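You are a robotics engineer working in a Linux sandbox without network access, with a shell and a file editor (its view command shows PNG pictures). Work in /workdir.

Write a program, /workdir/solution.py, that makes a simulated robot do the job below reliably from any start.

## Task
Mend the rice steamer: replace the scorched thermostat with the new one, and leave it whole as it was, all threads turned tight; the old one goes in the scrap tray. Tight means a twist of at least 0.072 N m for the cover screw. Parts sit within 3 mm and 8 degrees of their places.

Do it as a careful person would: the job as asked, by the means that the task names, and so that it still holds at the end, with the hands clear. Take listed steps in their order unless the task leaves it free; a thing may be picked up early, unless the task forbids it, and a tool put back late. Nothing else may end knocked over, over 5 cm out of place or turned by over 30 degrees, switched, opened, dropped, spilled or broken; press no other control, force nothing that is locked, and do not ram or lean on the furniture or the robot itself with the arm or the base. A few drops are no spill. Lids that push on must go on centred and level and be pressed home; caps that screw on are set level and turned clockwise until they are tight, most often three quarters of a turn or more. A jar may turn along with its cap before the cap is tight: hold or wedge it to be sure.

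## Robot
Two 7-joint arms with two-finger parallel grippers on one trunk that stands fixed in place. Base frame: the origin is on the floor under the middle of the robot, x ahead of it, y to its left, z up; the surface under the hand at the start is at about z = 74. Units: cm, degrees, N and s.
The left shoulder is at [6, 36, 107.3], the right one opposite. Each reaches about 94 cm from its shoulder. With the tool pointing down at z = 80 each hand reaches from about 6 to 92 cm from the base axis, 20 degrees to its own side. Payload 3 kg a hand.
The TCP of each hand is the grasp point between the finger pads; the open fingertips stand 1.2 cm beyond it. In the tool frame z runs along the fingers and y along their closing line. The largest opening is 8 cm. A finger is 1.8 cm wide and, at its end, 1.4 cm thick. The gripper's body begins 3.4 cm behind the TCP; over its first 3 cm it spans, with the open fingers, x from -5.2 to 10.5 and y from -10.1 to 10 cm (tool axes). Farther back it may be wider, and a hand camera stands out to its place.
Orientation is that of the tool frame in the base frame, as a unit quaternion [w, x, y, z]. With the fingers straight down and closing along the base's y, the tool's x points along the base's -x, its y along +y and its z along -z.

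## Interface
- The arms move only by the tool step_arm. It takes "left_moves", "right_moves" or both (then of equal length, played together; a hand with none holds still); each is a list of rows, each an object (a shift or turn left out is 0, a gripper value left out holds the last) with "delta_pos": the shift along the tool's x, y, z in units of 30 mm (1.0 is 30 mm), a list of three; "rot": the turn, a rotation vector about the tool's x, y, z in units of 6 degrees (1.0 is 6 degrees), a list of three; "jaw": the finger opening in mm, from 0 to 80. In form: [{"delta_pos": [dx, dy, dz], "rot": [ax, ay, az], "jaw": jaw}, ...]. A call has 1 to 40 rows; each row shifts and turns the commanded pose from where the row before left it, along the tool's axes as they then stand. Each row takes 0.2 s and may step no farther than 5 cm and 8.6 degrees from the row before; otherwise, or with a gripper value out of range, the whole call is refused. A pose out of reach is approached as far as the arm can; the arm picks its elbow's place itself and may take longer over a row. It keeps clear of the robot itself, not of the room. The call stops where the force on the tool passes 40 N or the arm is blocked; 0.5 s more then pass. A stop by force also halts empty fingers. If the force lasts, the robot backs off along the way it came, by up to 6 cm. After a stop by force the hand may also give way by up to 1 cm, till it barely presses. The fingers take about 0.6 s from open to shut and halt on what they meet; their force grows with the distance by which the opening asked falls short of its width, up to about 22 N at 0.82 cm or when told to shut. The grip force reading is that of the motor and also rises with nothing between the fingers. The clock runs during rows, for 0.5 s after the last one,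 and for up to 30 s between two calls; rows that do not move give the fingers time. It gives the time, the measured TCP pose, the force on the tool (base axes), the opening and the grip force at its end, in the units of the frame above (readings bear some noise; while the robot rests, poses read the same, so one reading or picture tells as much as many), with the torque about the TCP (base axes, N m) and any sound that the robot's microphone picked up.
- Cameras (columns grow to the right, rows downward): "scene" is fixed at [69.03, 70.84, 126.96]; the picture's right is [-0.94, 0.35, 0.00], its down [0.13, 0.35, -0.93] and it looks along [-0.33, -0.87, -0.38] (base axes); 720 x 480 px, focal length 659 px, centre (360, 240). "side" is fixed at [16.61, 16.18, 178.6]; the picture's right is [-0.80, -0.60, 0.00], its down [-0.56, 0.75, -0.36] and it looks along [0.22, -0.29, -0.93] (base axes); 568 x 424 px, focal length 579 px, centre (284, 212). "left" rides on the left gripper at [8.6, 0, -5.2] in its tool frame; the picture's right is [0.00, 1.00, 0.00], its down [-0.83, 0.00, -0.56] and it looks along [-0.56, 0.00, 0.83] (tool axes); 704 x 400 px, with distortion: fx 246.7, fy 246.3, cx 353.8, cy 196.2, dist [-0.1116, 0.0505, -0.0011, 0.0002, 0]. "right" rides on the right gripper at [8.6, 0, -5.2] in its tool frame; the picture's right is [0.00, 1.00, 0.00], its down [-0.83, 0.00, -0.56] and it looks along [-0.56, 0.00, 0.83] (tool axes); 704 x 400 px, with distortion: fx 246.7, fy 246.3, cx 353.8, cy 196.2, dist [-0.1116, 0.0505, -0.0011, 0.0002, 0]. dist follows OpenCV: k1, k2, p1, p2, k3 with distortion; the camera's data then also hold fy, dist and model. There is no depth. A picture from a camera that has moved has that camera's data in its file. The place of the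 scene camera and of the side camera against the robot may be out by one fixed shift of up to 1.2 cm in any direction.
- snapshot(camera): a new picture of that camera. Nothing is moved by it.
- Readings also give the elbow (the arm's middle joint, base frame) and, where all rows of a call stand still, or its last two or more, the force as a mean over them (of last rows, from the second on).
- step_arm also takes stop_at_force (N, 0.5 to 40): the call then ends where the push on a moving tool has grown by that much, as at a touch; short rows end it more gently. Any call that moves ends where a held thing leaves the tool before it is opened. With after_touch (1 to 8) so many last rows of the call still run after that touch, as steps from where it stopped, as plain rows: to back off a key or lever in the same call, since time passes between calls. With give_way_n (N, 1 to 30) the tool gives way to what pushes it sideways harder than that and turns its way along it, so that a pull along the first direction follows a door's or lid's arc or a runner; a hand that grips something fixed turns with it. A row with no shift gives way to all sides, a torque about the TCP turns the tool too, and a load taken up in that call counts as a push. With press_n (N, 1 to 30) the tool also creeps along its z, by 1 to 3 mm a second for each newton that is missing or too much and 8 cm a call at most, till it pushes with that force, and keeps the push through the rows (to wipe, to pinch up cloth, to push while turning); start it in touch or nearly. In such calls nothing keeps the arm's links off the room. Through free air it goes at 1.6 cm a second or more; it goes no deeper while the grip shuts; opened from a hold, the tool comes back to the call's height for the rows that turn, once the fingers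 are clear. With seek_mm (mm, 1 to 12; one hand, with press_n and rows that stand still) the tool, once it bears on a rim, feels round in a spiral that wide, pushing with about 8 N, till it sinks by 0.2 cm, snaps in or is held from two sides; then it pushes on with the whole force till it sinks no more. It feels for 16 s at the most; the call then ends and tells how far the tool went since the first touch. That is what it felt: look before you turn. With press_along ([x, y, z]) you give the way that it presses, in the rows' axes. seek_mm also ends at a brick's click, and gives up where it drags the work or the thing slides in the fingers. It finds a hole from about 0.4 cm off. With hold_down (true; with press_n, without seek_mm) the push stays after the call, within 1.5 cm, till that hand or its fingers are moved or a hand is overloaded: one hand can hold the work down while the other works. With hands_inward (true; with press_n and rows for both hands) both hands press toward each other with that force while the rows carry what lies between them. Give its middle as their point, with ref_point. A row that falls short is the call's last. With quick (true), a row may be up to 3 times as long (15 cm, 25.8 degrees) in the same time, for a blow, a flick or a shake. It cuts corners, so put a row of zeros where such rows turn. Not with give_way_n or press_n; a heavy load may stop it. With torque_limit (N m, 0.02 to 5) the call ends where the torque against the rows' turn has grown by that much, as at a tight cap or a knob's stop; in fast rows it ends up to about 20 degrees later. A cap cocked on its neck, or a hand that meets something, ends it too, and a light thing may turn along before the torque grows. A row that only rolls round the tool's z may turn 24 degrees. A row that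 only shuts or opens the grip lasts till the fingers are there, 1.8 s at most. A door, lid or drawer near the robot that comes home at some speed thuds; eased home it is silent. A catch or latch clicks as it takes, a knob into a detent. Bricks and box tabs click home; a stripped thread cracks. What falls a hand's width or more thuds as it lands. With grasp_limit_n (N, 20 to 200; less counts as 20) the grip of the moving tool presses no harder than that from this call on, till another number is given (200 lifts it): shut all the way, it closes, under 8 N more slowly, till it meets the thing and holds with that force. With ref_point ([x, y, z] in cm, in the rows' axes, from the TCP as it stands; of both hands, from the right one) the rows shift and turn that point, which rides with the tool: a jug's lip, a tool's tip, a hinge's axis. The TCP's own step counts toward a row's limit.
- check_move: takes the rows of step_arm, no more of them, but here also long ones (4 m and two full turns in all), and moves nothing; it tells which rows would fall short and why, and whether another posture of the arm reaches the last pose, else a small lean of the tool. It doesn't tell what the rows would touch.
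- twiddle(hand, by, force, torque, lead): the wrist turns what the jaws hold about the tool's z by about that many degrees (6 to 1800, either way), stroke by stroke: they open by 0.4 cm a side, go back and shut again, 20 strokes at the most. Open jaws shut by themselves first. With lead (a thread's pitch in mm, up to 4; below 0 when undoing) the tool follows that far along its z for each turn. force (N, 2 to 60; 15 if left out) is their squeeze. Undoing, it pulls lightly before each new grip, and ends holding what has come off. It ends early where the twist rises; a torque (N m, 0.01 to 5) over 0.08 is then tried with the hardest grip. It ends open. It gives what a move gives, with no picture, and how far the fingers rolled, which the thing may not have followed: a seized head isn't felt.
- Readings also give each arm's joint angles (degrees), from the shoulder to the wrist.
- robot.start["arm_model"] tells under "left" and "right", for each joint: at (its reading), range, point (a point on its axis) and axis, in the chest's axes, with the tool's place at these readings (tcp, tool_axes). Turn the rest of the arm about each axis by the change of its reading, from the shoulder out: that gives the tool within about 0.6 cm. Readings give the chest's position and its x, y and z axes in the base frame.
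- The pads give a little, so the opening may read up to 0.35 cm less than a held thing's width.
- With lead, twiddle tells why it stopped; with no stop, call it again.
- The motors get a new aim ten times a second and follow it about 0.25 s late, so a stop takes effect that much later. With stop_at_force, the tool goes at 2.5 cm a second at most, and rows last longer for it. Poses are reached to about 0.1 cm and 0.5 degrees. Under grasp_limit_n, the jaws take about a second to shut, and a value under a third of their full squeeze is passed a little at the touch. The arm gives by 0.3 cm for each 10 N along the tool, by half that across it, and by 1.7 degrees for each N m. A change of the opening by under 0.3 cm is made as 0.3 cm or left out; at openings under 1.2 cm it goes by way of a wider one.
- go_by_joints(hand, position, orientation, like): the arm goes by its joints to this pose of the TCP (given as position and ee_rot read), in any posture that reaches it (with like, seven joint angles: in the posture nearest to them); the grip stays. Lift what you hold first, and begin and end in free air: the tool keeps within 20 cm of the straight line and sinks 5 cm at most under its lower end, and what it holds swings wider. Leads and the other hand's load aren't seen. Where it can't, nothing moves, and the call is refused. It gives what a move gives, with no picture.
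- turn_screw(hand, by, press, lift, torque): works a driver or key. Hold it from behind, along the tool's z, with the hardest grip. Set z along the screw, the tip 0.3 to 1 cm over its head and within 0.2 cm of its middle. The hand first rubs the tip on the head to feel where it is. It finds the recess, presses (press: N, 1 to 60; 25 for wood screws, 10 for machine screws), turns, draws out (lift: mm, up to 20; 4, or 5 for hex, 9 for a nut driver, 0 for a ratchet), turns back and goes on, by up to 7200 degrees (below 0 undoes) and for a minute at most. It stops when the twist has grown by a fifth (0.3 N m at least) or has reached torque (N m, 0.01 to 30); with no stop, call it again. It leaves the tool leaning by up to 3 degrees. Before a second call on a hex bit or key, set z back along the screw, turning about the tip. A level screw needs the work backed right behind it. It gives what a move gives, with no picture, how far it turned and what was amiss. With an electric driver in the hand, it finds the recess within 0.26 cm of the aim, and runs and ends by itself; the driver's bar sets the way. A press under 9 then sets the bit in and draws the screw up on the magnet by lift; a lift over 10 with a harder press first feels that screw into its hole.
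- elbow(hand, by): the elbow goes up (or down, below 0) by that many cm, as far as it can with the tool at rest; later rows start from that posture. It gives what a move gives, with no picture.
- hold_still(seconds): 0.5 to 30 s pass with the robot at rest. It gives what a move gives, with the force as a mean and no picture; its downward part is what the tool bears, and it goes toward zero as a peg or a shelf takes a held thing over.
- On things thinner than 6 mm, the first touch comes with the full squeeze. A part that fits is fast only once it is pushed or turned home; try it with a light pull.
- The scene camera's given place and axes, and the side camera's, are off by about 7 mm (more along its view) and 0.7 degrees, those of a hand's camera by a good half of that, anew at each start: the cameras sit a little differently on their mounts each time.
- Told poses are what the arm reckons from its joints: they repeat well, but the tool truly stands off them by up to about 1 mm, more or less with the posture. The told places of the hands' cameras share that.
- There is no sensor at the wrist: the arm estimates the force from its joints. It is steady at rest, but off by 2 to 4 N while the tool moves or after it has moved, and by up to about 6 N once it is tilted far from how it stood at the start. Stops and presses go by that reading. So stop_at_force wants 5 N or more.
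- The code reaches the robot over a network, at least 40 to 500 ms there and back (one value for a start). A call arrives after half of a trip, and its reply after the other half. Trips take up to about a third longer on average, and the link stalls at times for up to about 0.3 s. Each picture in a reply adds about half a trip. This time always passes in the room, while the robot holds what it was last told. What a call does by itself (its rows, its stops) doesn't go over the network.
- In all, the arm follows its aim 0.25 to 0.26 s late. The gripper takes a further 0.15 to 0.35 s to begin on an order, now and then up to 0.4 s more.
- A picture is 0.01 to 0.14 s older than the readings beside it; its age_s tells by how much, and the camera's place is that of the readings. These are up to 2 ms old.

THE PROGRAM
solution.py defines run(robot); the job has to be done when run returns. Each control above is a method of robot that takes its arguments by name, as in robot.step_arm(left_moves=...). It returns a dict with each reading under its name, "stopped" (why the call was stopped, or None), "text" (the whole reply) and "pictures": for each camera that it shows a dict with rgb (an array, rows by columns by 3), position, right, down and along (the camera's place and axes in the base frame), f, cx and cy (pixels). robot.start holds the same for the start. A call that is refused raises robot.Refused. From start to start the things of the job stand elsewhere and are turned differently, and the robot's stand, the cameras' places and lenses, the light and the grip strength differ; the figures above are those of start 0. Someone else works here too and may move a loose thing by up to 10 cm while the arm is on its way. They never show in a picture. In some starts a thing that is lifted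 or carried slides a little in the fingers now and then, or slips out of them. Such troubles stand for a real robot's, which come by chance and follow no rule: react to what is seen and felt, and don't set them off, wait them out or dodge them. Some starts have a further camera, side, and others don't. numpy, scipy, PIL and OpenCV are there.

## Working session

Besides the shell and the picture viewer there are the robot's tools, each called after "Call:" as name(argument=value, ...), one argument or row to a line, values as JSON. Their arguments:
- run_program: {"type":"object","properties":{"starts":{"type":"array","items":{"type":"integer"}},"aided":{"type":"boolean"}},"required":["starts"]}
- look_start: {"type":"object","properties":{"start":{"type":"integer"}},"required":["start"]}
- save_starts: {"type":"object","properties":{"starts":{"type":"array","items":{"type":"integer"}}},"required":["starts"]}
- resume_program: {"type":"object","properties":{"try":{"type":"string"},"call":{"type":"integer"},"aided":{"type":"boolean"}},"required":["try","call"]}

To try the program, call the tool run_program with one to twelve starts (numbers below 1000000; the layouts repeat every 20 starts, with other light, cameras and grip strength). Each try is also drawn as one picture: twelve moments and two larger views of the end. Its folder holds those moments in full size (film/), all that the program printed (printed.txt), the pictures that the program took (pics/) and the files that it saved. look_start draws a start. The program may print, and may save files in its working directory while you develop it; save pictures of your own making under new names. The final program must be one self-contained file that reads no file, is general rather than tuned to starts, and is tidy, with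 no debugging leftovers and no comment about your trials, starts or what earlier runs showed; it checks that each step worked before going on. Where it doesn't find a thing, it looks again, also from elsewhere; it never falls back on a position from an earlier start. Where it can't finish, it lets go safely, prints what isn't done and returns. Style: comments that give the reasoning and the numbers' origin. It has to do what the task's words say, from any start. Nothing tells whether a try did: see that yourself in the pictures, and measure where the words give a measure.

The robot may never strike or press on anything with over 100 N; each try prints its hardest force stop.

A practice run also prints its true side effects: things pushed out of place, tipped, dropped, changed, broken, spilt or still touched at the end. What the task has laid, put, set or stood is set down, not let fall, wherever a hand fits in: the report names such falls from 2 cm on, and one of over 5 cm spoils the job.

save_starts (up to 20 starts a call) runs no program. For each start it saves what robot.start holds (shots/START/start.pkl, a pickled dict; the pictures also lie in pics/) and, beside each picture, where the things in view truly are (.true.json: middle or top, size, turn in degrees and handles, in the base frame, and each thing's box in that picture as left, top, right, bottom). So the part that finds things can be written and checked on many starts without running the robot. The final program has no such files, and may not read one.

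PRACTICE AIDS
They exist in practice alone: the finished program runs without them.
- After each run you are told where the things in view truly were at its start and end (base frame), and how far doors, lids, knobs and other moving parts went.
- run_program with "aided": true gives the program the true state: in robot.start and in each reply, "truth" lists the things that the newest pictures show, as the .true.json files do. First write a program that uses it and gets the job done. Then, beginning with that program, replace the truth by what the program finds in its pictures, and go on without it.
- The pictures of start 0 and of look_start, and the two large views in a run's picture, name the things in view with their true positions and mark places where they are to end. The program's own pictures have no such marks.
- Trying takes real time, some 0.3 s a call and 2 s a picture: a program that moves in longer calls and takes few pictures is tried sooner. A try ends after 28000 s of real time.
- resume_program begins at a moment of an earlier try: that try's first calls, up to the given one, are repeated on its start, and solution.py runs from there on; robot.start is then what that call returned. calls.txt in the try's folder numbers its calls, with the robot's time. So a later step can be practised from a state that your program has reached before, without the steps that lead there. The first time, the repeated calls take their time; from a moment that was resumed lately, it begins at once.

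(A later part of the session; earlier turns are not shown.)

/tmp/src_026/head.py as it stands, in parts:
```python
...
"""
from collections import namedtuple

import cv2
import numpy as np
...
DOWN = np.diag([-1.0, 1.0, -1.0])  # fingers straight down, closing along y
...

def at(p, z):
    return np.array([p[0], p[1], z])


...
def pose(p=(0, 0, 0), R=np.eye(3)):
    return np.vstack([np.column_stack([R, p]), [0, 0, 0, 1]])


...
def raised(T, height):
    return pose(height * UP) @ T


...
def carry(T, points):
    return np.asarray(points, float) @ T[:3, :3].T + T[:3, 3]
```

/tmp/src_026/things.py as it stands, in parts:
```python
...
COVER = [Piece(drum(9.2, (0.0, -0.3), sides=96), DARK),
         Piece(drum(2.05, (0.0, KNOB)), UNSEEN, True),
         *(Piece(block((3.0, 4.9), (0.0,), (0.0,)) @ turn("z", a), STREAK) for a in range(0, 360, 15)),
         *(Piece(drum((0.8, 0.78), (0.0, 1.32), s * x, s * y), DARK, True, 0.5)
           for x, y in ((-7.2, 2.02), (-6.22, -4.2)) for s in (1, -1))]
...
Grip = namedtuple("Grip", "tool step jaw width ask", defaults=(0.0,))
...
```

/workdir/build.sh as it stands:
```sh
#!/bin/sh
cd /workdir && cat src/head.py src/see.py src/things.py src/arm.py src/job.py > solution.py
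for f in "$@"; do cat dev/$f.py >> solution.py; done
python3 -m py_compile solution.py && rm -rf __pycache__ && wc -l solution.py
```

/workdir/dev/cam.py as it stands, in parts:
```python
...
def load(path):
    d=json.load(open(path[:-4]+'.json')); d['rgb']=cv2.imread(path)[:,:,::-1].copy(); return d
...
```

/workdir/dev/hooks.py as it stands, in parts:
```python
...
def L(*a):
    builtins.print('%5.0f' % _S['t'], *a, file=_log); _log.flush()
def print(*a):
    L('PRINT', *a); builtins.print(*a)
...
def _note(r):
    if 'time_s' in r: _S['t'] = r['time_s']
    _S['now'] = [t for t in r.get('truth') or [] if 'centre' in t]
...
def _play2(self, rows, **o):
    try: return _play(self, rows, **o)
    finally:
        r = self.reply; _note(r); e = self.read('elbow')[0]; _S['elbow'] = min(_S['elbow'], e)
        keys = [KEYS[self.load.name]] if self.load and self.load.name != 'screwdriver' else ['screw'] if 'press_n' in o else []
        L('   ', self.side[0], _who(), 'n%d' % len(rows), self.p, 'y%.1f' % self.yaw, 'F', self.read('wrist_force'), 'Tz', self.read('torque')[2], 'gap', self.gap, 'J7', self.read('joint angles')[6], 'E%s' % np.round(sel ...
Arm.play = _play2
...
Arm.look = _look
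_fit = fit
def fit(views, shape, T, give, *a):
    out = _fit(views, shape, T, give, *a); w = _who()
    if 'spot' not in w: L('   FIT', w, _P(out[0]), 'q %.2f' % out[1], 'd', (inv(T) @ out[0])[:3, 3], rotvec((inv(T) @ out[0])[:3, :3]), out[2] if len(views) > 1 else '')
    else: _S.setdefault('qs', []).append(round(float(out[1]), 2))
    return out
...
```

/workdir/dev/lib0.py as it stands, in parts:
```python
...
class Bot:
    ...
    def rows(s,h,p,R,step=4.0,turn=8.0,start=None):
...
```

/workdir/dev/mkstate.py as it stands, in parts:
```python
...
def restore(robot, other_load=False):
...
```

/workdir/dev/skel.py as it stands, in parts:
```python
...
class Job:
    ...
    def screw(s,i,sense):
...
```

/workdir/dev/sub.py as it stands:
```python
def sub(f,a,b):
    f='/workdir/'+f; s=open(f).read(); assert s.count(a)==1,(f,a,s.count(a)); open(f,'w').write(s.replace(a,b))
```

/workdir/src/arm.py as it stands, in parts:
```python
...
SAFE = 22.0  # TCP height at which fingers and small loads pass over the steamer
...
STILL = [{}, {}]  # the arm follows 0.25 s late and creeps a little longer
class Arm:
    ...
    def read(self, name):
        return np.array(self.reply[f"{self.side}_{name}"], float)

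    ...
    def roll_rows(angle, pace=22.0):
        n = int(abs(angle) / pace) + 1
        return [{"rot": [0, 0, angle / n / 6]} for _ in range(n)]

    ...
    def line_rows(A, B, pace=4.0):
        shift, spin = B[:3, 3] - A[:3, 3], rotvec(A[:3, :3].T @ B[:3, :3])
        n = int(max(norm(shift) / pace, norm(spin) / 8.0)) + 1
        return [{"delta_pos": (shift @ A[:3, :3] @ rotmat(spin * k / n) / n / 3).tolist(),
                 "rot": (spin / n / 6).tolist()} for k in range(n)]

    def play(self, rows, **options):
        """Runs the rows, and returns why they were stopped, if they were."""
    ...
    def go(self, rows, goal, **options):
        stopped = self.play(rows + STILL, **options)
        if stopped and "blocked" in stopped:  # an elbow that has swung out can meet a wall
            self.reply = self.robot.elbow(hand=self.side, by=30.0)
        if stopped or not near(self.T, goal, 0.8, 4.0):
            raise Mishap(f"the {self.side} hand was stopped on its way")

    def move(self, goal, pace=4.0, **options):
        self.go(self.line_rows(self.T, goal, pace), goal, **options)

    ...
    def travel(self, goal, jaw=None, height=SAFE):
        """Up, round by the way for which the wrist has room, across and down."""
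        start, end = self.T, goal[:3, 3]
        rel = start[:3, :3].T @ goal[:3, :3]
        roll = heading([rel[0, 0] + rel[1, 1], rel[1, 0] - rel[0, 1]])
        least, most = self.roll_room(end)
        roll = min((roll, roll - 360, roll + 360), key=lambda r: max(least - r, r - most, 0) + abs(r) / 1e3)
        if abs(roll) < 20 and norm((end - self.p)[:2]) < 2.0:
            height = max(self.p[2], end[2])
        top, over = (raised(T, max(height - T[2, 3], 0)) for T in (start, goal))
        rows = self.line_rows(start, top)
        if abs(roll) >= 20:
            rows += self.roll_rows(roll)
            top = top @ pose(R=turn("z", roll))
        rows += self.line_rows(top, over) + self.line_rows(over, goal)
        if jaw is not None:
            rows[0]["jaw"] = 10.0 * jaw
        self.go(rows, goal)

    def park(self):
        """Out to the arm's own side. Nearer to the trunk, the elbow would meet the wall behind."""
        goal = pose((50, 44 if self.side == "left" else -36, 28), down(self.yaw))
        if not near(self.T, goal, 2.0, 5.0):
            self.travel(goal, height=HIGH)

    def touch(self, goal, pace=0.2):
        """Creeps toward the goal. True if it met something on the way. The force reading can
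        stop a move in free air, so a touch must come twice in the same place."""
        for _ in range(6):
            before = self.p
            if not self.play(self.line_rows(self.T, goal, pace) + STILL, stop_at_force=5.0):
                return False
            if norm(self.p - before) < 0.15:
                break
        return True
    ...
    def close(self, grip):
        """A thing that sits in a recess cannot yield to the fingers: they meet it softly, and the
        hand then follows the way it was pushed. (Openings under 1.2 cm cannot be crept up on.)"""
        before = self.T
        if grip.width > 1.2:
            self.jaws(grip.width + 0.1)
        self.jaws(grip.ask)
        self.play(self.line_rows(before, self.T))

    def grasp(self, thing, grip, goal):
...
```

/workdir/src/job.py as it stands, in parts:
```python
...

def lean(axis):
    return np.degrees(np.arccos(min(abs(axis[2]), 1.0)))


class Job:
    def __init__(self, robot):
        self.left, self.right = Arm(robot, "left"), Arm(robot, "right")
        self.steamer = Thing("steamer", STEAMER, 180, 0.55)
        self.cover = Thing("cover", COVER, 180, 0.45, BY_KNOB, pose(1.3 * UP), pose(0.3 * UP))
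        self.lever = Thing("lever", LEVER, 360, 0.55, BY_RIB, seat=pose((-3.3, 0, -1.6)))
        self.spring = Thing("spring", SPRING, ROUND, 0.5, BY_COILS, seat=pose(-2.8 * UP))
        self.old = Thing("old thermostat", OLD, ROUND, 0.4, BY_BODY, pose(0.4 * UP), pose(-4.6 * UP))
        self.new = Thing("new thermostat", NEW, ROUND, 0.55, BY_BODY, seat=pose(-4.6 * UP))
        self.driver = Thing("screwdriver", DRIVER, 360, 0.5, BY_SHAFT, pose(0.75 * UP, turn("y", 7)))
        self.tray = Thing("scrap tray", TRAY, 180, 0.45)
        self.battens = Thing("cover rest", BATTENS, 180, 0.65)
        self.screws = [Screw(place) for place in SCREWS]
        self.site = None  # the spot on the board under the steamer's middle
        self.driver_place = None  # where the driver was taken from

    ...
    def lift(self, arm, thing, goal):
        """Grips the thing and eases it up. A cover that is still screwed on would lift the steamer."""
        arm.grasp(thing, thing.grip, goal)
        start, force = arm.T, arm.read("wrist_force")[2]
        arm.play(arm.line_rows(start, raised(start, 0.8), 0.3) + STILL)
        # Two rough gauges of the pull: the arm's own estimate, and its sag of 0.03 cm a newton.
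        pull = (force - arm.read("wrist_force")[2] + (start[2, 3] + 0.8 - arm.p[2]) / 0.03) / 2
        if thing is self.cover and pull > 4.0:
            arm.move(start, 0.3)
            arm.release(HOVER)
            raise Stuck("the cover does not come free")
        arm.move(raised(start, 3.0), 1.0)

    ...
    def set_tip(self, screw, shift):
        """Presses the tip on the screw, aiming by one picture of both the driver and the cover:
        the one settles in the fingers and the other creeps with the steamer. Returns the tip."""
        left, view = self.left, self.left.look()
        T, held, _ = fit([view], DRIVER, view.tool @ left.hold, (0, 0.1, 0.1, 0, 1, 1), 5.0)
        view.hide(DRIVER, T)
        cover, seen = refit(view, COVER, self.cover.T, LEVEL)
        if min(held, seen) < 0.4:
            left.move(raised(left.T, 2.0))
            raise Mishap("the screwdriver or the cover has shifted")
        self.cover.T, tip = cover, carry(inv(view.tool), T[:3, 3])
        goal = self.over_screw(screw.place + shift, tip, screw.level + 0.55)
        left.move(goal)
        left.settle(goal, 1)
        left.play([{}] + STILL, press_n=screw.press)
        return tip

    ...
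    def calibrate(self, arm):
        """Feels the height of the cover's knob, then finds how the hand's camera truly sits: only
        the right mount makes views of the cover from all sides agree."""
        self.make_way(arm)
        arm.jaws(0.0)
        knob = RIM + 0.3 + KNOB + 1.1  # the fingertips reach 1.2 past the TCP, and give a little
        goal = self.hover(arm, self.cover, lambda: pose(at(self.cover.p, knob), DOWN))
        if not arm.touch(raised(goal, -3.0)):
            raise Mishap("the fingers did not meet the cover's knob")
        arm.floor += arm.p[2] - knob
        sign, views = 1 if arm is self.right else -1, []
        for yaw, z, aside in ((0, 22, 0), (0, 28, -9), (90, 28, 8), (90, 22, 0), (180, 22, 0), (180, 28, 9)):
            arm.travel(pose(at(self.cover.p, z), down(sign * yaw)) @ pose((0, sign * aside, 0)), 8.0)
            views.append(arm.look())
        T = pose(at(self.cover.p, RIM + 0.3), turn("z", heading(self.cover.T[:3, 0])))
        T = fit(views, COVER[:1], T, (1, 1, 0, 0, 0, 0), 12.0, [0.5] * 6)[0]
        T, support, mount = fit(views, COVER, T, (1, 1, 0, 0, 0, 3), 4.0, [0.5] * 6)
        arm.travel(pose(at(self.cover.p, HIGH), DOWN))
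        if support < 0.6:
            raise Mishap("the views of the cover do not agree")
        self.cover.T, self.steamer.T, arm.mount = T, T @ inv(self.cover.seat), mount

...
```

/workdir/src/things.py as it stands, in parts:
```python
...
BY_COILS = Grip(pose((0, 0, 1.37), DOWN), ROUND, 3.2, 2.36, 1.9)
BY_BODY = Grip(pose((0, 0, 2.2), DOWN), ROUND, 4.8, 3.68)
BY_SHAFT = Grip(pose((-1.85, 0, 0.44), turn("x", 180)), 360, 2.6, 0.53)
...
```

```bash
cd /workdir && awk '$0 ~ / 7(0[6-9]|1[0-9])\./' runs/029_start111/calls.txt | head -20; head -5 runs/029_start111/calls.txt; cat dev/mkstate.py; ls dev; cat dev/sub.py
```

```text
340 707.0 s step_arm
341 708.6 s step_arm
342 710.4 s step_arm
343 710.8 s snapshot
344 712.3 s step_arm
345 716.2 s step_arm
346 718.0 s elbow
347 719.2 s step_arm
1 3.1 s step_arm
2 6.1 s step_arm
3 6.6 s snapshot
4 11.9 s step_arm
5 14.2 s step_arm
# usage: mkstate.py RUN START PKLPREFIX  -> dev/st.py (restores the job's state for a resumed try)
import sys,glob,pickle,numpy as np
run,s,pre=sys.argv[1],int(sys.argv[2]),sys.argv[3]
F=sorted(glob.glob('/workdir/runs/%s_start%d/v*.pkl'%(run,s))); k=[i for i,f in enumerate(F) if '/'+pre in f][0]
D=[pickle.load(open(f,'rb')) for f in F[:k+1]]
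arms={}
for d in D: arms[d['side']]={a:(d[a].tolist() if isinstance(d[a],np.ndarray) else d[a] if d[a] is None or isinstance(d[a],str) else float(d[a])) for a in('seat','mount','floor','hold','load')}
things={k:(None if T is None else T.tolist()) for k,T in D[-1]['things'].items()}
site=[d['things']['steamer'] for d in D if 'survey' in str(F[D.index(d)] if 0 else '') or d['things']['steamer'] is not None][0][:3,3].tolist()
model=pickle.load(open('/workdir/shots/%d/start.pkl'%(s%20),'rb'))['arm_model']
open('/workdir/dev/st.py','w').write('''
_ST=%r
def _init(self, robot, side):
    self.robot, self.side, self.reply = robot, side, robot.start
    model = _ST['model'][side]
    self.wrist_range = np.array(model["range"][6], float) + [12, -12]
    self.wrist_sense = np.sign(np.dot(model["axis"][6], model["tool_axes"][2]))
    self.shoulder = np.array(model["point"][0][:2])
    a=_ST['arms'][side]; self.floor=a['floor']; self.seat=np.array(a['seat']); self.mount=np.array(a['mount'])
    self.load = self.held_by = None; self.hold=None if a['hold'] is None else np.array(a['hold'])
Arm.__init__=_init
def restore(robot, other_load=False):
    job=Job(robot); _S['job']=job
    for k,T in _ST['things'].items(): getattr(job,k).T=None if T is None else np.array(T)
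    job.site=at(_ST['site'],0)
    for arm in (job.left,job.right):
        arm.reply=robot.step_arm(**{arm.side+'_moves':[{}]})
        n=_ST['arms'][arm.side]['load']
        if n and (arm.side==_ST['last'] or other_load):
            arm.load=[t for t in vars(job).values() if isinstance(t,Thing) and t.name==n][0]
            arm.held_by=BY_HANDLE if n=='screwdriver' and arm.side=='left' else arm.load.grip
    return job
'''%dict(arms=arms,things=things,site=site,model=model,last=D[-1]['side']))
brief.py
calall.py
cam.py
crop.py
e2.py
eng.py
hooks.py
lib0.py
mkstate.py
mont.py
mounts.pkl
pk.py
skel.py
st.py
sub.py
t1.py
t_bat.py
t_fine.py
t_hand.py
t_over.py
turns.py
x1.py
x2.py
def sub(f,a,b):
    f='/workdir/'+f; s=open(f).read(); assert s.count(a)==1,(f,a,s.count(a)); open(f,'w').write(s.replace(a,b))
```

```bash
cd /workdir && python3 - <<'E'
exec(open('/workdir/dev/sub.py').read())
sub('dev/hooks.py',"'J7', self.read('joint angles')[6], 'E%s'","'J%s' % np.round(self.read('joint angles')[[1, 2, 4]]).astype(int), 'J7', self.read('joint angles')[6], 'E%s'")
sub('src/job.py','''        T = fit(views, COVER[:1], T, (1, 1, 0, 0, 0, 0), 12.0, [0.5] * 6)[0]
''','''        for reach in (40.0, 25.0, 12.0):  # a mount 1 cm out puts opposite views 40 px apart
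            T = fit(views, COVER[:1], T, (1, 1, 0, 0, 0, 0), reach, [0.5] * 6)[0]
''')
E
ls runs/029_start111/v*.pkl | sed -n 1,200p | grep -n "scrap-old" ; python3 dev/mkstate.py 029 111 $(basename $(ls runs/029_start111/v*scrap-old*.pkl | tail -1) | cut -c1-4)
cat > dev/x3.py <<'E'

def run(robot):
    job = restore(robot); r = job.right
    def J(tag): print(tag, r.reply['time_s'], r.p, r.read('joint angles'), r.read('elbow'))
    J('start')
    r.move(raised(r.T, 22 - r.p[2])); J('up')
    r.play(r.roll_rows(-22) + STILL); J('roll')
    r.play(r.roll_rows(22) + STILL); J('roll back')
    q = r.read('joint angles')
    like = q * [1, 1, 0, 1, 0, 1, 1] + [q[2], 0, 0, 0, 0, 0, 0]
    r.reply = robot.go_by_joints(hand='right', position=r.read('position').tolist(), orientation=r.read('ee_rot').tolist(), like=like.tolist()); J('joints')
    print(r.reply['text'][:600])
    r.play(r.roll_rows(-90) + STILL); J('roll')
    r.play(r.roll_rows(90) + STILL); J('roll back')
    for p in ((43, -22, 4), (43, -22, 22), (38, -22, 22), (50, -36, 28), (55, -28, 22), (55, -28, 4), (55, -28, 22), (50, -36, 28), (53, 3, 22), (53, 3, 18), (43, -22, 22)):
        r.move(pose(p, DOWN)); J(str(p))
E
./build.sh hooks st x3
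```

```text
57:runs/029_start111/v057_r_scrap-old_spot.pkl
58:runs/029_start111/v058_r_scrap-old_spot.pkl
59:runs/029_start111/v059_r_scrap-old_spot.pkl
60:runs/029_start111/v060_r_scrap-old_spot.pkl
1244 solution.py
```

Call:
resume_program(
  try="029_start111",
  call=344,
)

```text
start 111: the program ran to its end; ended at 753 s after 19 calls; force stops 0; side effects: rc spring is still touched; picture: runs/030_start111/film.png
truly, at the start (base frame, cm): new thermostat middle [58.7, -13.2, 77.1], turned 16.0 degrees; rice steamer bottom cover middle [52.8, 3.5, 90.7], turned -90.0 degrees; cover screw middle [52.8, 11.1, 89.9], turned -90.0 degrees; cover screw middle [52.8, -4.1, 89.9], turned -90.0 degrees; scrap top [42.8, -22.0, 75.6], turned -90.0 degrees; rice steamer leaflet middle [80.0, -25.6, 87.3], turned -86.0 degrees; scrap tray middle [42.8, -22.0, 76.6], turned -90.0 degrees; upturned rice steamer middle [51.7, 3.5, 82.9], turned -90.0 degrees; rice steamer job board middle [49.8, 3.5, 75.1], turned -90.0 degrees; stubby screwdriver middle [36.8, -5.0, 76.8], turned -90.0 degrees
truly, at the end (base frame, cm): new thermostat middle [58.7, -13.2, 77.1], turned 16.0 degrees; thermostat spring middle [49.8, 44.0, 102.4], turned -90.0 degrees; switch lever middle [55.9, -28.3, 75.8], turned -90.0 degrees; rice steamer bottom cover middle [55.1, 26.9, 77.1], turned -90.0 degrees; cover screw middle [55.1, 34.5, 76.3], turned 49.0 degrees; cover screw middle [55.2, 19.3, 76.3], turned 41.0 degrees; scorched thermostat middle [43.0, -21.9, 77.5], turned -83.0 degrees; scrap top [42.8, -22.0, 75.6], turned -90.0 degrees; scrap tray middle [42.8, -22.0, 76.6], turned -90.0 degrees; stubby screwdriver middle [36.8, -4.9, 76.8], turned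 -90.0 degrees; upturned rice steamer middle [51.8, 3.5, 82.9], turned -90.0 degrees; rice steamer job board middle [49.8, 3.5, 75.1], turned -90.0 degrees; rice steamer leaflet middle [80.0, -25.6, 87.3], turned -86.0 degrees
6] [-92.6 -11.7 119.5 155.4  29.3  21.4   0. ] [ 13.6 -25.9 137.4]
up 716.8 [ 42.95 -21.98  21.97] [-106.7   29.1  125.7  152.6  -31.4   49.7   44.5] [  9.2 -48.6 137.2]
roll 718.4 [ 42.93 -21.95  21.94] [-102.2   32.3  121.3  152.2  -35.7   51.7   26. ] [ 10.09 -50.41 136.28]
roll back 720.1 [ 42.95 -21.91  21.94] [-106.4   29.   125.6  152.5  -31.4   49.7   44.7] [  9.3  -48.61 137.3 ]
joints 724.9 [ 42.99 -21.96  21.89] [ 20.8 -17.7   0.1 154.   -0.5  43.7  21.4] [  4.39 -36.6  139.91]
time_s: 724.9
left_position: [49.85, 44.0, 103.17]
left_ee_rot: [0.0, 0.003, 1.0, 0.0]
left_wrist_force: [0.1, 0.9, 0.6]
left_torque: [-0.3, 0.02, 0.1]
left_opening: 2.4
left_grasp_force: 15.5
left_joint angles: [-3.0, -14.9, -7.2, 141.0, -2.3, 53.7, -8.8]
left_elbow: [5.8, 36.99, 139.89]
right_position: [42.99, -21.96, 97.14]
right_ee_rot: [0.002, 0.001, 1.0, -0.003]
right_wrist_force: [1.2, -0.2, -0.3]
right_torque: [-0.01, 0.1, -0.04]
right_opening: 4.77
right_grasp_force: 0.1
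right_joint angles: [20.8, -17.7, 0.1, 154.0, -0.5, 43.7, 21.4]
right_elbow: [4.39, -36.6, 139.91]
chest position: 
roll 727.1 [ 42.96 -21.94  21.93] [ 32.9 -18.3 -12.5 154.2  -5.9  43.5 -64.2] [  5.1  -38.7  139.79]
roll back 729.4 [ 42.97 -21.95  21.93] [ 19.1 -17.7   1.8 154.    0.4  43.8  21.1] [  4.2  -36.3  139.89]
(43, -22, 4) 731.6 [ 43.02 -21.87   4.03] [ 18.9  13.5   1.6 155.5  -1.5  10.9  21.8] [ 20.49 -30.8  136.1 ]
(43, -22, 22) 733.8 [ 42.96 -22.04  21.95] [ 20.8 -17.9  -0.2 154.1   0.1  43.7  20.4] [  4.3  -36.71 139.89]
(38, -22, 22) 735.5 [ 37.97 -22.03  21.95] [ 21.9 -26.7   2.  161.7   0.9  45.   23. ] [ -0.48 -38.32 139.18]
(50, -36, 28) 737.7 [ 50.04 -36.04  28.  ] [ 12.  -16.1 -11.7 141.9  -3.9  54.    3. ] [  5.38 -37.81 139.89]
(55, -28, 22) 739.6 [ 54.99 -27.98  22.04] [ 16.3  -1.   -7.  135.6  -0.1  45.5   9.5] [ 13.6  -34.79 139.01]
(55, -28, 4) 741.9 [ 55.07 -28.01   3.95] [ 14.5  23.1  -4.5 137.    4.9  19.8   5.9] [ 25.5  -31.59 133.11]
(55, -28, 22) 744.1 [ 54.96 -28.05  22.  ] [ 15.6  -1.1  -6.4 135.7  -0.1  45.3   8.8] [ 13.6  -34.82 139.02]
(50, -36, 28) 746.0 [ 49.97 -35.96  28.05] [ 13.4 -16.3 -13.  141.9  -4.4  54.1   3.5] [  5.28 -38.1  139.89]
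(53, 3, 22) 749.2 [53.13  3.06 21.81] [ 31.9  17.3   8.2 111.2  -3.1  51.9  41.9] [ 20.   -25.88 135.11]
(53, 3, 18) 750.6 [53.01  2.93 18.03] [ 32.1  20.2   8.  113.1  -4.1  47.   42.2] [ 21.09 -25.21 134.09]
(43, -22, 22) 753.3 [ 42.91 -21.96  21.91] [ 20.8 -17.8   0.  154.1   0.4  43.7  20.7] [  4.31 -36.7  139.9 ]
```

```bash
cd /workdir && cat > /tmp/fk.py <<'E'
import pickle,numpy as np
from scipy.spatial.transform import Rotation as Ro
from scipy.optimize import least_squares
np.set_printoptions(precision=1,suppress=True)
m=pickle.load(open('/workdir/shots/0/start.pkl','rb'))['arm_model']['right']
def fk(q):
    T=np.eye(4); out=[]
    for a,p,q0,qi in zip(m['axis'],m['point'],m['at'],q):
        out.append(T[:3,:3]@p+T[:3,3])
        R=Ro.from_rotvec(np.array(a)*(qi-q0),degrees=True).as_matrix(); A=np.eye(4); A[:3,:3]=R; A[:3,3]=p-R@p; T=T@A
    return T[:3,:3]@m['tcp']+T[:3,3]+[0,0,107.3-75.2], T[:3,:3]@np.array(m['tool_axes']).T, out[3]+[0,0,107.3]
def ik(p,j3,q0):
    def r(x):
        q=np.insert(x,2,j3); P,R,_=fk(q); return np.r_[P-p,Ro.from_matrix(R@np.diag([-1,1,-1])).as_rotvec()*30]
    return np.insert(least_squares(r,np.delete(q0,2)).x,2,j3)
def path(q0,q1):
    P=np.array([fk(q0+(q1-q0)*t)[0] for t in np.linspace(0,1,21)]); return np.abs(P-P[0]).max(0),(P-P[0])[:,2].min()
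print(path(np.array([-106.4,29,125.6,152.5,-31.4,49.7,44.7]),np.array([20.8,-17.7,.1,154,-.5,43.7,21.4])))
for p in ((53,3,22),(58,13,22),(43,-22,22),(65,-10,22),(37,-8,22)):
    q0=ik(p,0,np.array([20,0,0,130,0,50,20.]))
    for j3 in (30,60):
        q1=ik(p,j3,q0-[j3,0,0,0,0,0,0]); print(p,q0,q1,fk(q1)[2],path(q1,q0))
E
python3 /tmp/fk.py
```

```text
(array([ 5.8,  4. , 13. ]), np.float64(-12.966645747274466))
(53, 3, 22) [ 39.7  16.7   0.  111.5  -0.   51.8  39.7] [ 11.7  19.1  30.  111.3 -11.9  52.6  47.6] [ 21.9 -28.5 134.8] (array([0.1, 0.1, 0.7]), np.float64(-0.6559359108476279))
(53, 3, 22) [ 39.7  16.7   0.  111.5  -0.   51.8  39.7] [-14.1  30.6  60.  110.  -31.4  57.8  60. ] [ 26.8 -33.9 132.4] (array([1.3, 0.3, 4.1]), np.float64(-4.116495879646347))
(58, 13, 22) [43.3 34.9  0.  82.9 -0.  62.2 43.3] [ 20.7  38.7  30.   82.3 -20.3  64.4  54. ] [ 28.2 -23.2 127.5] (array([0.4, 0.1, 1.2]), np.float64(-1.167423366363952))
(58, 13, 22) [43.3 34.9  0.  82.9 -0.  62.2 43.3] [  2.6  52.2  60.   80.4 -45.6  73.3  65.7] [ 33.2 -27.6 123.4] (array([2.7, 0.5, 5.5]), np.float64(-5.503787377385638))
(43, -22, 22) [ 20.7 -17.8   0.  154.   -0.   43.8  20.7] [ -8.2 -20.2  30.  153.6  14.2  45.   10.1] [  2.4 -31.3 139.4] (array([0. , 0.1, 0.5]), np.float64(0.0))
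(43, -22, 22) [ 20.7 -17.8   0.  154.   -0.   43.8  20.7] [-37.7 -33.2  60.  151.8  36.7  52.5  -6.6] [ -0.6 -21.9 136. ] (array([0.1, 0.5, 3.2]), np.float64(0.0))
(65, -10, 22) [ 23.8  22.2   0.  103.2  -0.   54.6  23.8] [ -2.9  25.2  30.  102.8 -14.9  55.9  33.2] [ 26.1 -32.9 132.8] (array([0.2, 0. , 0.9]), np.float64(-0.8553016237643973))
(65, -10, 22) [ 23.8  22.2   0.  103.2  -0.   54.6  23.8] [-26.4  38.3  60.  101.2 -37.1  62.9  46.2] [ 29.6 -39.8 129.6] (array([1.8, 0.6, 4.9]), np.float64(-4.904086546550758))
(37, -8, 22) [ 42.1 -13.8   0.  150.1  -0.   43.7  42.1] [ 12.7 -15.8  30.  149.9  11.2  44.4  33.7] [  3.4 -32.4 139.7] (array([0. , 0.1, 0.4]), np.float64(0.0))
(37, -8, 22) [ 42.1 -13.8   0.  150.1  -0.   43.7  42.1] [-16.9 -26.2  60.  148.6  30.3  49.4  19.6] [ -1.8 -26.2 137.5] (array([0. , 0.5, 2.7]), np.float64(0.0))
```

```bash
cd /workdir && for f in runs/02[3-9]_*/log.txt; do grep -h -B1 -E " l (take_off_cover|put_back_cover)/pick/lift n" $f | sed -E 's/^ *[0-9]+ +l ([a-z_\/]+) n[0-9]+ \[ *[0-9.]+ +[0-9.]+ +([0-9.]+) *\].* F \[ *[-0-9.]+ +[-0-9.]+ +([-0-9.]+) *\].*/\2 \3/' | grep -v '^--' | paste - - | awk -v f=$f '{printf "%s dz %.2f F %s->%s | ", (NR==1?substr(f,6,12):""), $3-$1, $2, $4} END{print ""}'; done | grep dz
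```

```text
025_start2/l dz 0.86 F 0.8->-2. |  dz 0.86 F -0.7->-1.2 | 
026_start1/l dz 0.80 F -0.2->-2.2 |  dz 0.80 F 1.7->-1.6 | 
026_start10/ dz 0.85 F -0.3->-1.7 |  dz 0.80 F 1.4->-1.4 | 
026_start11/ dz 0.71 F -0.7->-1.8 |  dz 0.76 F 2.2->-1.6 | 
026_start12/ dz 0.80 F 0.6->-2.3 |  dz 0.79 F -0.1->-2.4 | 
026_start13/ dz 0.86 F 0.->-3.2 |  dz 0.86 F 0.2->-2. | 
026_start3/l dz 0.82 F 0.->-0.4 |  dz 0.75 F -0.7->-2. | 
026_start4/l dz 0.69 F -2.6->-5.5 | 
026_start5/l dz 0.75 F 1.1->-0.2 | 
026_start6/l dz 0.79 F 4.3->0.2 |  dz 0.82 F 1.->0.2 |  dz 0.78 F 0.5->-1.2 | 
026_start7/l dz 0.54 F 0.2->-7.2 |  dz 0.80 F -0.4->-1.7 |  dz 0.82 F 0.5->-1.4 | 
026_start8/l dz 0.74 F -0.8->-1.9 |  dz 0.78 F 1.3->-0.4 | 
026_start9/l dz 0.84 F -0.8->-3.3 |  dz 0.83 F -1.1->-3. | 
029_start104 dz 0.72 F 4.2->-2.8 |  dz 0.77 F 3.->-2.1 |  dz 0.82 F 0.4->-2.5 | 
029_start105 dz 0.76 F 2.6->-1.1 |  dz 0.87 F 1.4->-1.5 | 
029_start107 dz 0.84 F 0.6->-1.7 |  dz 0.79 F 0.6->-1.9 | 
029_start111 dz 0.90 F 0.5->-0.5 |  dz 0.76 F 1.6->-1.6 | 
029_start114 dz 0.83 F 0.3->-2.5 |  dz 0.85 F 0.2->-2.2 | 
029_start115 dz 0.81 F 0.2->-2.3 |  dz 0.80 F -0.8->-1.2 | 
029_start116 dz 0.88 F 1.3->-1.1 |  dz 0.80 F 1.8->-2.3 | 
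029_start117 dz 0.84 F 1.3->-0.3 |  dz 0.83 F 1.2->-0.1 | 
029_start118 dz 0.75 F 0.9->-3.1 |  dz 0.86 F 0.->-1.3 | 
029_start119 dz 0.76 F 0.5->-4.5 |  dz 0.86 F 0.7->-2. | 
```

```bash
cd /workdir && for f in runs/02[6-9]_*/log.txt; do awk -v f=$f '/STEP scrap_old/{on=1} /STEP put_in/{on=0} on && /scrap_old\/pick\/lift n/ && !done{print substr(f,6,12), p2; done=1} {p2=p1; p1=$0}' $f | sed -E 's/ +[0-9]+ +r [a-z_\/]+ n[0-9]+//; s/J7.*//'; done; echo; for f in runs/029_*/log.txt; do awk '/STEP put_in ..new/{on=1} /STEP put_back_spring/{on=0} on && /feel_in\/touch/{l=$0} END{print l}' $f | cut -c1-200 | sed -E 's/J7.*\]  / /'; done
```

```text
026_start1/l [57.8   8.72 12.24] y0.1 F [1.1 0.6 2. ] Tz -0.04 gap 4.83 
026_start10/ [47.67  8.34 12.19] y2.4 F [ 0.4  1.4 -0.2] Tz 0.13 gap 4.82 
026_start11/ [52.81  3.56 12.24] y0.5 F [-0.3  0.   3.8] Tz 0.17 gap 4.83 
026_start12/ [57.95  3.69 12.21] y-0.0 F [-2.1 -0.8  2.8] Tz -0.07 gap 4.84 
026_start13/ [57.95  8.59 12.2 ] y0.0 F [0.9 0.7 2.9] Tz -0.06 gap 4.82 
026_start3/l [57.81  3.69 12.19] y0.3 F [-1.  -1.2  2.5] Tz 0.04 gap 4.82 
026_start4/l [57.82 13.72 12.24] y0.3 F [ 2.9 -1.4  0.7] Tz -0.01 gap 4.81 
026_start6/l [57.71 13.74 12.19] y0.2 F [-0.9 -0.4  0.9] Tz 0.14 gap 4.83 
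026_start7/l [59.37 12.75 12.24] y-3.4 F [1.4 1.6 1.4] Tz 0.15 gap 4.8 
026_start8/l [52.84 13.54 12.21] y0.1 F [1.  0.1 0.9] Tz 0.05 gap 4.83 
026_start9/l [47.89 13.14 12.22] y-0.1 F [-1.2 -0.2 -0.1] Tz 0.04 gap 4.84 
029_start104 [57.88 13.41 12.22] y0.1 F [-1.6  0.2 -0.6] Tz -0.01 gap 3.69 
029_start105 [52.94  8.47 12.2 ] y-0.5 F [ 0.   0.  -0.4] Tz 0.04 gap 3.66 
029_start107 [57.89 13.34 12.23] y0.8 F [-1.8  0.3  3.6] Tz 0.22 gap 3.7 
029_start111 [52.85  3.57 12.31] y-0.1 F [-2.2 -2.3  5.9] Tz 0.12 gap 3.69 
029_start114 [57.76  8.33 12.21] y0.5 F [ 0.1 -0.3  1.4] Tz -0.03 gap 3.69 
029_start115 [52.95  3.59 12.25] y-0.2 F [-0.9 -2.1  5.7] Tz 0.21 gap 3.69 
029_start116 [52.76  8.42 12.2 ] y0.6 F [1.2 7.1 1.3] Tz -0.12 gap 3.67 
029_start117 [52.72  8.43 12.22] y-0.5 F [ 0.1 -3.7  2.3] Tz 0.23 gap 3.67 
029_start118 [57.98  8.45 12.18] y0.2 F [ 0.2 -0.7  5.1] Tz 0.13 gap 3.67 
029_start119 [47.93 13.51 12.21] y-0.2 F [ 0.6 -1.  -0.2] Tz 0.09 gap 3.67 


  868     r seat/feel_in/touch n9 [57.91 13.41 12.22] y0.2 F [-0.3  0.5 -0.7] Tz 0.17 gap 3.69  new th [57.9, 13.4, 87.2] y-91.0 t0 STOP in row 6 the force on the tool changed b
  684     r seat/feel_in/touch n8 [52.94  8.49 12.21] y-0.1 F [ 0.2  1.1 -1.3] Tz 0.0 gap 3.66  new th [52.9, 8.5, 87.1] y-4.0 t0 STOP in row 5 the force on the tool changed by 
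  726     r seat/feel_in/touch n9 [57.94 13.41 12.24] y-0.2 F [-0.1  1.3 -0.9] Tz 0.17 gap 3.7  new th [57.9, 13.4, 87.2] y-47.0 t0 STOP in row 5 the force on the tool changed b

  812     r seat/feel_in/touch n11 [53.07  3.6  12.38] y-0.1 F [-0.2  0.1  2.3] Tz 0.18 gap 3.66  new th [53.0, 3.5, 87.3] y-75.0 t6 STOP in row 4 the force on the tool changed 
  661     r seat/feel_in/touch n9 [57.75  8.36 12.23] y0.2 F [-1.  -0.9  2.9] Tz -0.01 gap 3.66  new th [57.8, 8.4, 87.1] y-51.0 t0 STOP in row 5 the force on the tool changed b
  735     r seat/feel_in/touch n9 [52.95  3.58 12.21] y-0.3 F [ 0.5 -0.7  2.5] Tz 0.08 gap 3.69  new th [52.8, 3.6, 87.2] y159.0 t0 STOP in row 4 the force on the tool changed b
  710     r seat/feel_in/touch n10 [52.94  8.43 12.21] y-0.0 F [1.8 3.1 2.3] Tz -0.15 gap 3.64  new th [52.9, 8.4, 87.2] y-102.0 t0 STOP in row 4 the force on the tool changed b
  747     r seat/feel_in/touch n9 [52.73  8.48 12.22] y0.1 F [ 1.2 -2.3  0. ] Tz 0.19 gap 3.65  new th [52.9, 8.5, 87.2] y-50.0 t0 STOP in row 5 the force on the tool changed by
  818     r seat/feel_in/touch n9 [58.01  8.48 12.2 ] y0.0 F [ 0.8 -0.2  3. ] Tz 0.21 gap 3.65  new th [57.8, 8.5, 87.2] y79.0 t0 STOP in row 5 the force on the tool changed by 
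  645     r seat/feel_in/touch n9 [47.84 13.52 12.2 ] y-0.0 F [ 1.4 -0.3  1. ] Tz 0.15 gap 3.68  new th [47.9, 13.5, 87.2] y1.0 t0 STOP in row 4 the force on the tool changed by
```

```bash
cd /workdir && python3 - <<'E'
exec(open('/workdir/dev/sub.py').read())
sub('src/arm.py','''        rows += self.line_rows(top, over) + self.line_rows(over, goal)
        if jaw is not None:
            rows[0]["jaw"] = 10.0 * jaw
        self.go(rows, goal)
''','''        rows += self.line_rows(top, over)
        if jaw is not None:
            rows[0]["jaw"] = 10.0 * jaw
        self.go(rows, over)
        if height >= SAFE and lean(goal[:3, 2]) < 30.0:
            self.unwind()
        if abs(self.p[2] - end[2]) > 0.2:
            self.move(goal)

    def unwind(self):
        """The first and third joints nearly share an axis, and long moves wind them against each
        other till the elbow swings out to the wall. The tool may sink 5 cm as they unwind."""
        first, second, third, fourth, _, sixth, seventh = self.read("joint angles").tolist()
        if abs(third) > 25.0:
            self.move(raised(self.T, 5.0))
            with suppress(self.robot.Refused):
                self.reply = self.robot.go_by_joints(
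                    hand=self.side, position=self.read("position").tolist(), orientation=self.read("ee_rot").tolist(),
                    like=[first + third, second, 0.0, fourth, 0.0, sixth, seventh])
''')
sub('src/head.py','from collections import namedtuple\n','from collections import namedtuple\nfrom contextlib import suppress\n')
sub('src/job.py','''def lean(axis):
    return np.degrees(np.arccos(min(abs(axis[2]), 1.0)))


''','')
sub('src/head.py','''def at(p, z):''','''def lean(axis):
    return np.degrees(np.arccos(min(abs(axis[2]), 1.0)))


def at(p, z):''')
sub('src/arm.py','''        hand then follows the way it was pushed. (Openings under 1.2 cm cannot be crept up on.)"""
        before = self.T
''','''        hand then follows them sideways. (Openings under 1.2 cm cannot be crept up on.)"""
        before = self.T
''')
sub('src/arm.py','''        self.play(self.line_rows(before, self.T))
''','''        self.play([{"delta_pos": [0, carry(inv(before), self.p)[1] / 3, 0]}])
''')
sub('src/job.py','''        start, force = arm.T, arm.read("wrist_force")[2]
''','''        start, force = arm.T, min(arm.read("wrist_force")[2], 1.0)  # more is the fingertips resting
''')
sub('src/job.py','pull > 4.0','pull > 4.5')
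sub('src/things.py','BY_BODY = Grip(pose((0, 0, 2.2), DOWN)','BY_BODY = Grip(pose((0, 0, 2.38), DOWN)')
sub('src/job.py','left.play([{}] + STILL, press_n=screw.press)','left.play([{}] * 5, press_n=screw.press)')
sub('src/job.py','STEAMER, 180, 0.55)','STEAMER, 180, 0.48)')
sub('dev/hooks.py','_fit = fit\n','''_unwind = Arm.unwind
def _unwind2(self):
    q = self.read('joint angles'); _unwind(self)
    if abs(q[2]) > 25: _note(self.reply); L('   UNWIND', self.side, q, self.read('joint angles'), self.p, self.reply['stopped'])
Arm.unwind = _unwind2
_fit = fit
''')
E
grep -h "SPOT steamer\|MISS steamer" runs/029_*/log.txt | sed -E 's/.*moved//; s/\] .*/]/' | head -50; grep "new th" runs/029_start111/log.txt | tail -4 | cut -c1-250
```

```text
 0.02 [0.84, 0.84, 0.59, 0.65, 0.55, 0.67, 0.59]
 0.08 [0.79, 0.8, 0.65, 0.6, 0.61, 0.57, 0.03]
 0.10 [0.84, 0.84, 0.66, 0.66, 0.6, 0.59, 0.04]
 0.08 [0.88]
 0.06 [0.85, 0.03, 0.85, 0.1, 0.05, 0.68, 0.62]
 0.01 [0.84, 0.84, 0.67, 0.67, 0.57, 0.59, 0.63]
 0.11 [0.81, 0.81, 0.69, 0.6, 0.58, 0.62, 0.56]
 0.10 [0.83, 0.83, 0.65, 0.59, 0.63, 0.61, 0.6]
 0.10 [0.91]
 0.07 [0.86]
 0.02 [0.84, 0.84, 0.61, 0.59, 0.68, 0.64, 0.6]
 0.02 [0.82, 0.82, 0.58, 0.64, 0.62, 0.54, 0.55]
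 0.06 [0.83, 0.83, 0.63, 0.64, 0.67, 0.59, 0.62]
 0.05 [0.86]
 0.02 [0.85, 0.1, 0.85, 0.03, 0.67, 0.63, 0.7]
 0.07 [0.88]
 0.10 [0.57, 0.57, 0.41, 0.45, 0.4, 0.41, 0.02]
 0.12 [0.89]
 0.09 [0.88]
 0.10 [0.93]
 0.04 [0.85, 0.85, 0.68, 0.61, 0.56, 0.67, 0.61]
 0.06 [0.82, 0.66, 0.82, 0.6, 0.65, 0.58, 0.59]
 0.06 [0.86]
 0.08 [0.89]
 0.08 [0.87]
 0.03 [0.88]
 0.11 [0.83, 0.83, 0.7, 0.64, 0.63, 0.61, 0.02]
 0.09 [0.88]
 0.09 [0.9]
 0.09 [0.86]
 0.03 [0.87]
 0.07 [0.83, 0.83, 0.68, 0.63, 0.65, 0.54, 0.02]
 0.05 [0.85, 0.85, 0.62, 0.66, 0.69, 0.65, 0.6]
 0.05 [0.87]
 0.05 [0.86]
 0.06 [0.87]
 0.17 [0.84, 0.84, 0.73, 0.65, 0.61, 0.62, 0.03]
 0.19 [0.86]
 0.17 [0.88]
 0.18 [0.88]
 0.02 [0.86]
 0.13 [0.83, 0.83, 0.72, 0.59, 0.64, 0.64, 0.03]
 0.13 [0.84, 0.84, 0.67, 0.62, 0.61, 0.63, 0.1]
 0.14 [0.88]
 0.10 [0.86]
 0.03 [0.84, 0.84, 0.68, 0.59, 0.63, 0.61, 0.61]
 0.08 [0.79, 0.79, 0.6, 0.51, 0.6, 0.56, 0.02]
 0.08 [0.84, 0.84, 0.67, 0.63, 0.66, 0.6, 0.66]
 0.05 [0.91]
 0.03 [0.85]
  805     r feel_in/settle/move n3 [53.04  3.6  13.55] y-0.6 F [-1.2  0.2 -0.6] Tz -0.06 gap 3.66 J7 12.2 E[ 12 -11 127]  new th [53.0, 3.5, 88.5] y-76.0 t7  
  806     r feel_in/settle/move n3 [53.14  3.58 13.54] y-0.1 F [-1.6  1.7 -1.3] Tz -0.07 gap 3.66 J7 11.7 E[ 12 -11 127]  new th [53.0, 3.5, 88.5] y-75.0 t7  
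  810     r seat/feel_in/touch n26 [53.14  3.56 12.4 ] y-0.1 F [0.8 0.6 2.9] Tz 0.25 gap 3.66 J7 11.1 E[ 12 -11 127]  new th [53.1, 3.5, 87.3] y-75.0 t7 STOP in row 1 the force on the tool changed by as much as was asked; the commanded  
  812     r seat/feel_in/touch n11 [53.07  3.6  12.38] y-0.1 F [-0.2  0.1  2.3] Tz 0.18 gap 3.66 J7 11.1 E[ 12 -11 127]  new th [53.0, 3.5, 87.3] y-75.0 t6 STOP in row 4 the force on the tool changed by as much as was asked; the commanded  
```

```bash
cd /workdir && cat > dev/final.py <<'E'
import sys,glob,pickle,numpy as np
for d in sorted(glob.glob('/workdir/runs/%s_start*'%sys.argv[1]),key=lambda s:int(s.split('start')[1])):
    F=sorted(glob.glob(d+'/v*_l_put-back-cover_spot.pkl'))
    if not F: print(d[-8:],'-'); continue
    tr=[t for t in pickle.load(open(F[0],'rb'))['truth'] or [] if 'centre' in t]
    o=d[-8:]
    S=[t for t in tr if 'upturned' in t['name']]
    c=[t for t in tr if 'new th' in t['name']]
    for k in ('upturned','new th','spring','lever'):
        for t in tr:
            if k in t['name']: o+=' | %s %s y%s t%s'%(k[:3],t['centre'],t['yaw'] if k in('upturned','lever') else '',t['tilt'])
    print(o)
E
python3 dev/final.py 029; ./build.sh hooks
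```

```text
start100 -
start104 | upt [56.8, 13.4, 82.9] y-90.0 t0 | new [57.9, 13.4, 87.1] y t0 | spr [57.8, 13.4, 87.6] y t0 | lev [54.6, 13.5, 88.8] y-90.0 t0
start105 | upt [51.8, 8.4, 82.9] y-90.0 t0 | new [52.9, 8.5, 87.1] y t0 | spr [52.9, 8.5, 87.6] y t0 | lev [49.6, 8.5, 88.8] y-90.0 t0
start107 | upt [56.8, 13.4, 82.9] y-90.0 t0 | new [57.9, 13.4, 87.1] y t0 | spr [57.9, 13.4, 87.6] y t0 | lev [54.6, 13.3, 88.8] y-89.0 t0
start110 -
start111 | upt [51.8, 3.5, 82.9] y-90.0 t0 | new [52.9, 3.5, 87.1] y t0 | spr [52.8, 3.5, 87.6] y t0 | lev [49.6, 3.5, 88.8] y-90.0 t0
start114 | upt [56.8, 8.4, 82.9] y-90.0 t0 | new [57.8, 8.3, 87.1] y t0 | spr [57.8, 8.4, 87.6] y t0 | lev [54.6, 8.3, 88.8] y-89.0 t0
start115 | upt [51.8, 3.5, 82.9] y-90.0 t0 | new [52.9, 3.6, 87.1] y t0 | spr [52.9, 3.6, 87.6] y t0 | lev [49.6, 3.6, 88.8] y-90.0 t0
start116 | upt [51.8, 8.4, 82.9] y-90.0 t0 | new [52.8, 8.4, 87.1] y t0 | spr [52.8, 8.4, 87.6] y t0 | lev [49.5, 8.3, 88.8] y-90.0 t0
start117 | upt [51.8, 8.4, 82.9] y-90.0 t0 | new [52.9, 8.5, 87.1] y t0 | spr [52.8, 8.4, 87.6] y t0 | lev [49.6, 8.5, 88.8] y-90.0 t0
start118 | upt [56.8, 8.4, 82.9] y-90.0 t0 | new [57.9, 8.5, 87.1] y t0 | spr [57.9, 8.4, 87.6] y t0 | lev [54.6, 8.4, 88.8] y-90.0 t0
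start119 | upt [46.9, 13.4, 82.9] y-90.0 t0 | new [47.9, 13.5, 87.1] y t0 | spr [47.9, 13.5, 87.6] y t0 | lev [44.7, 13.5, 88.8] y-90.0 t0
1227 solution.py
```

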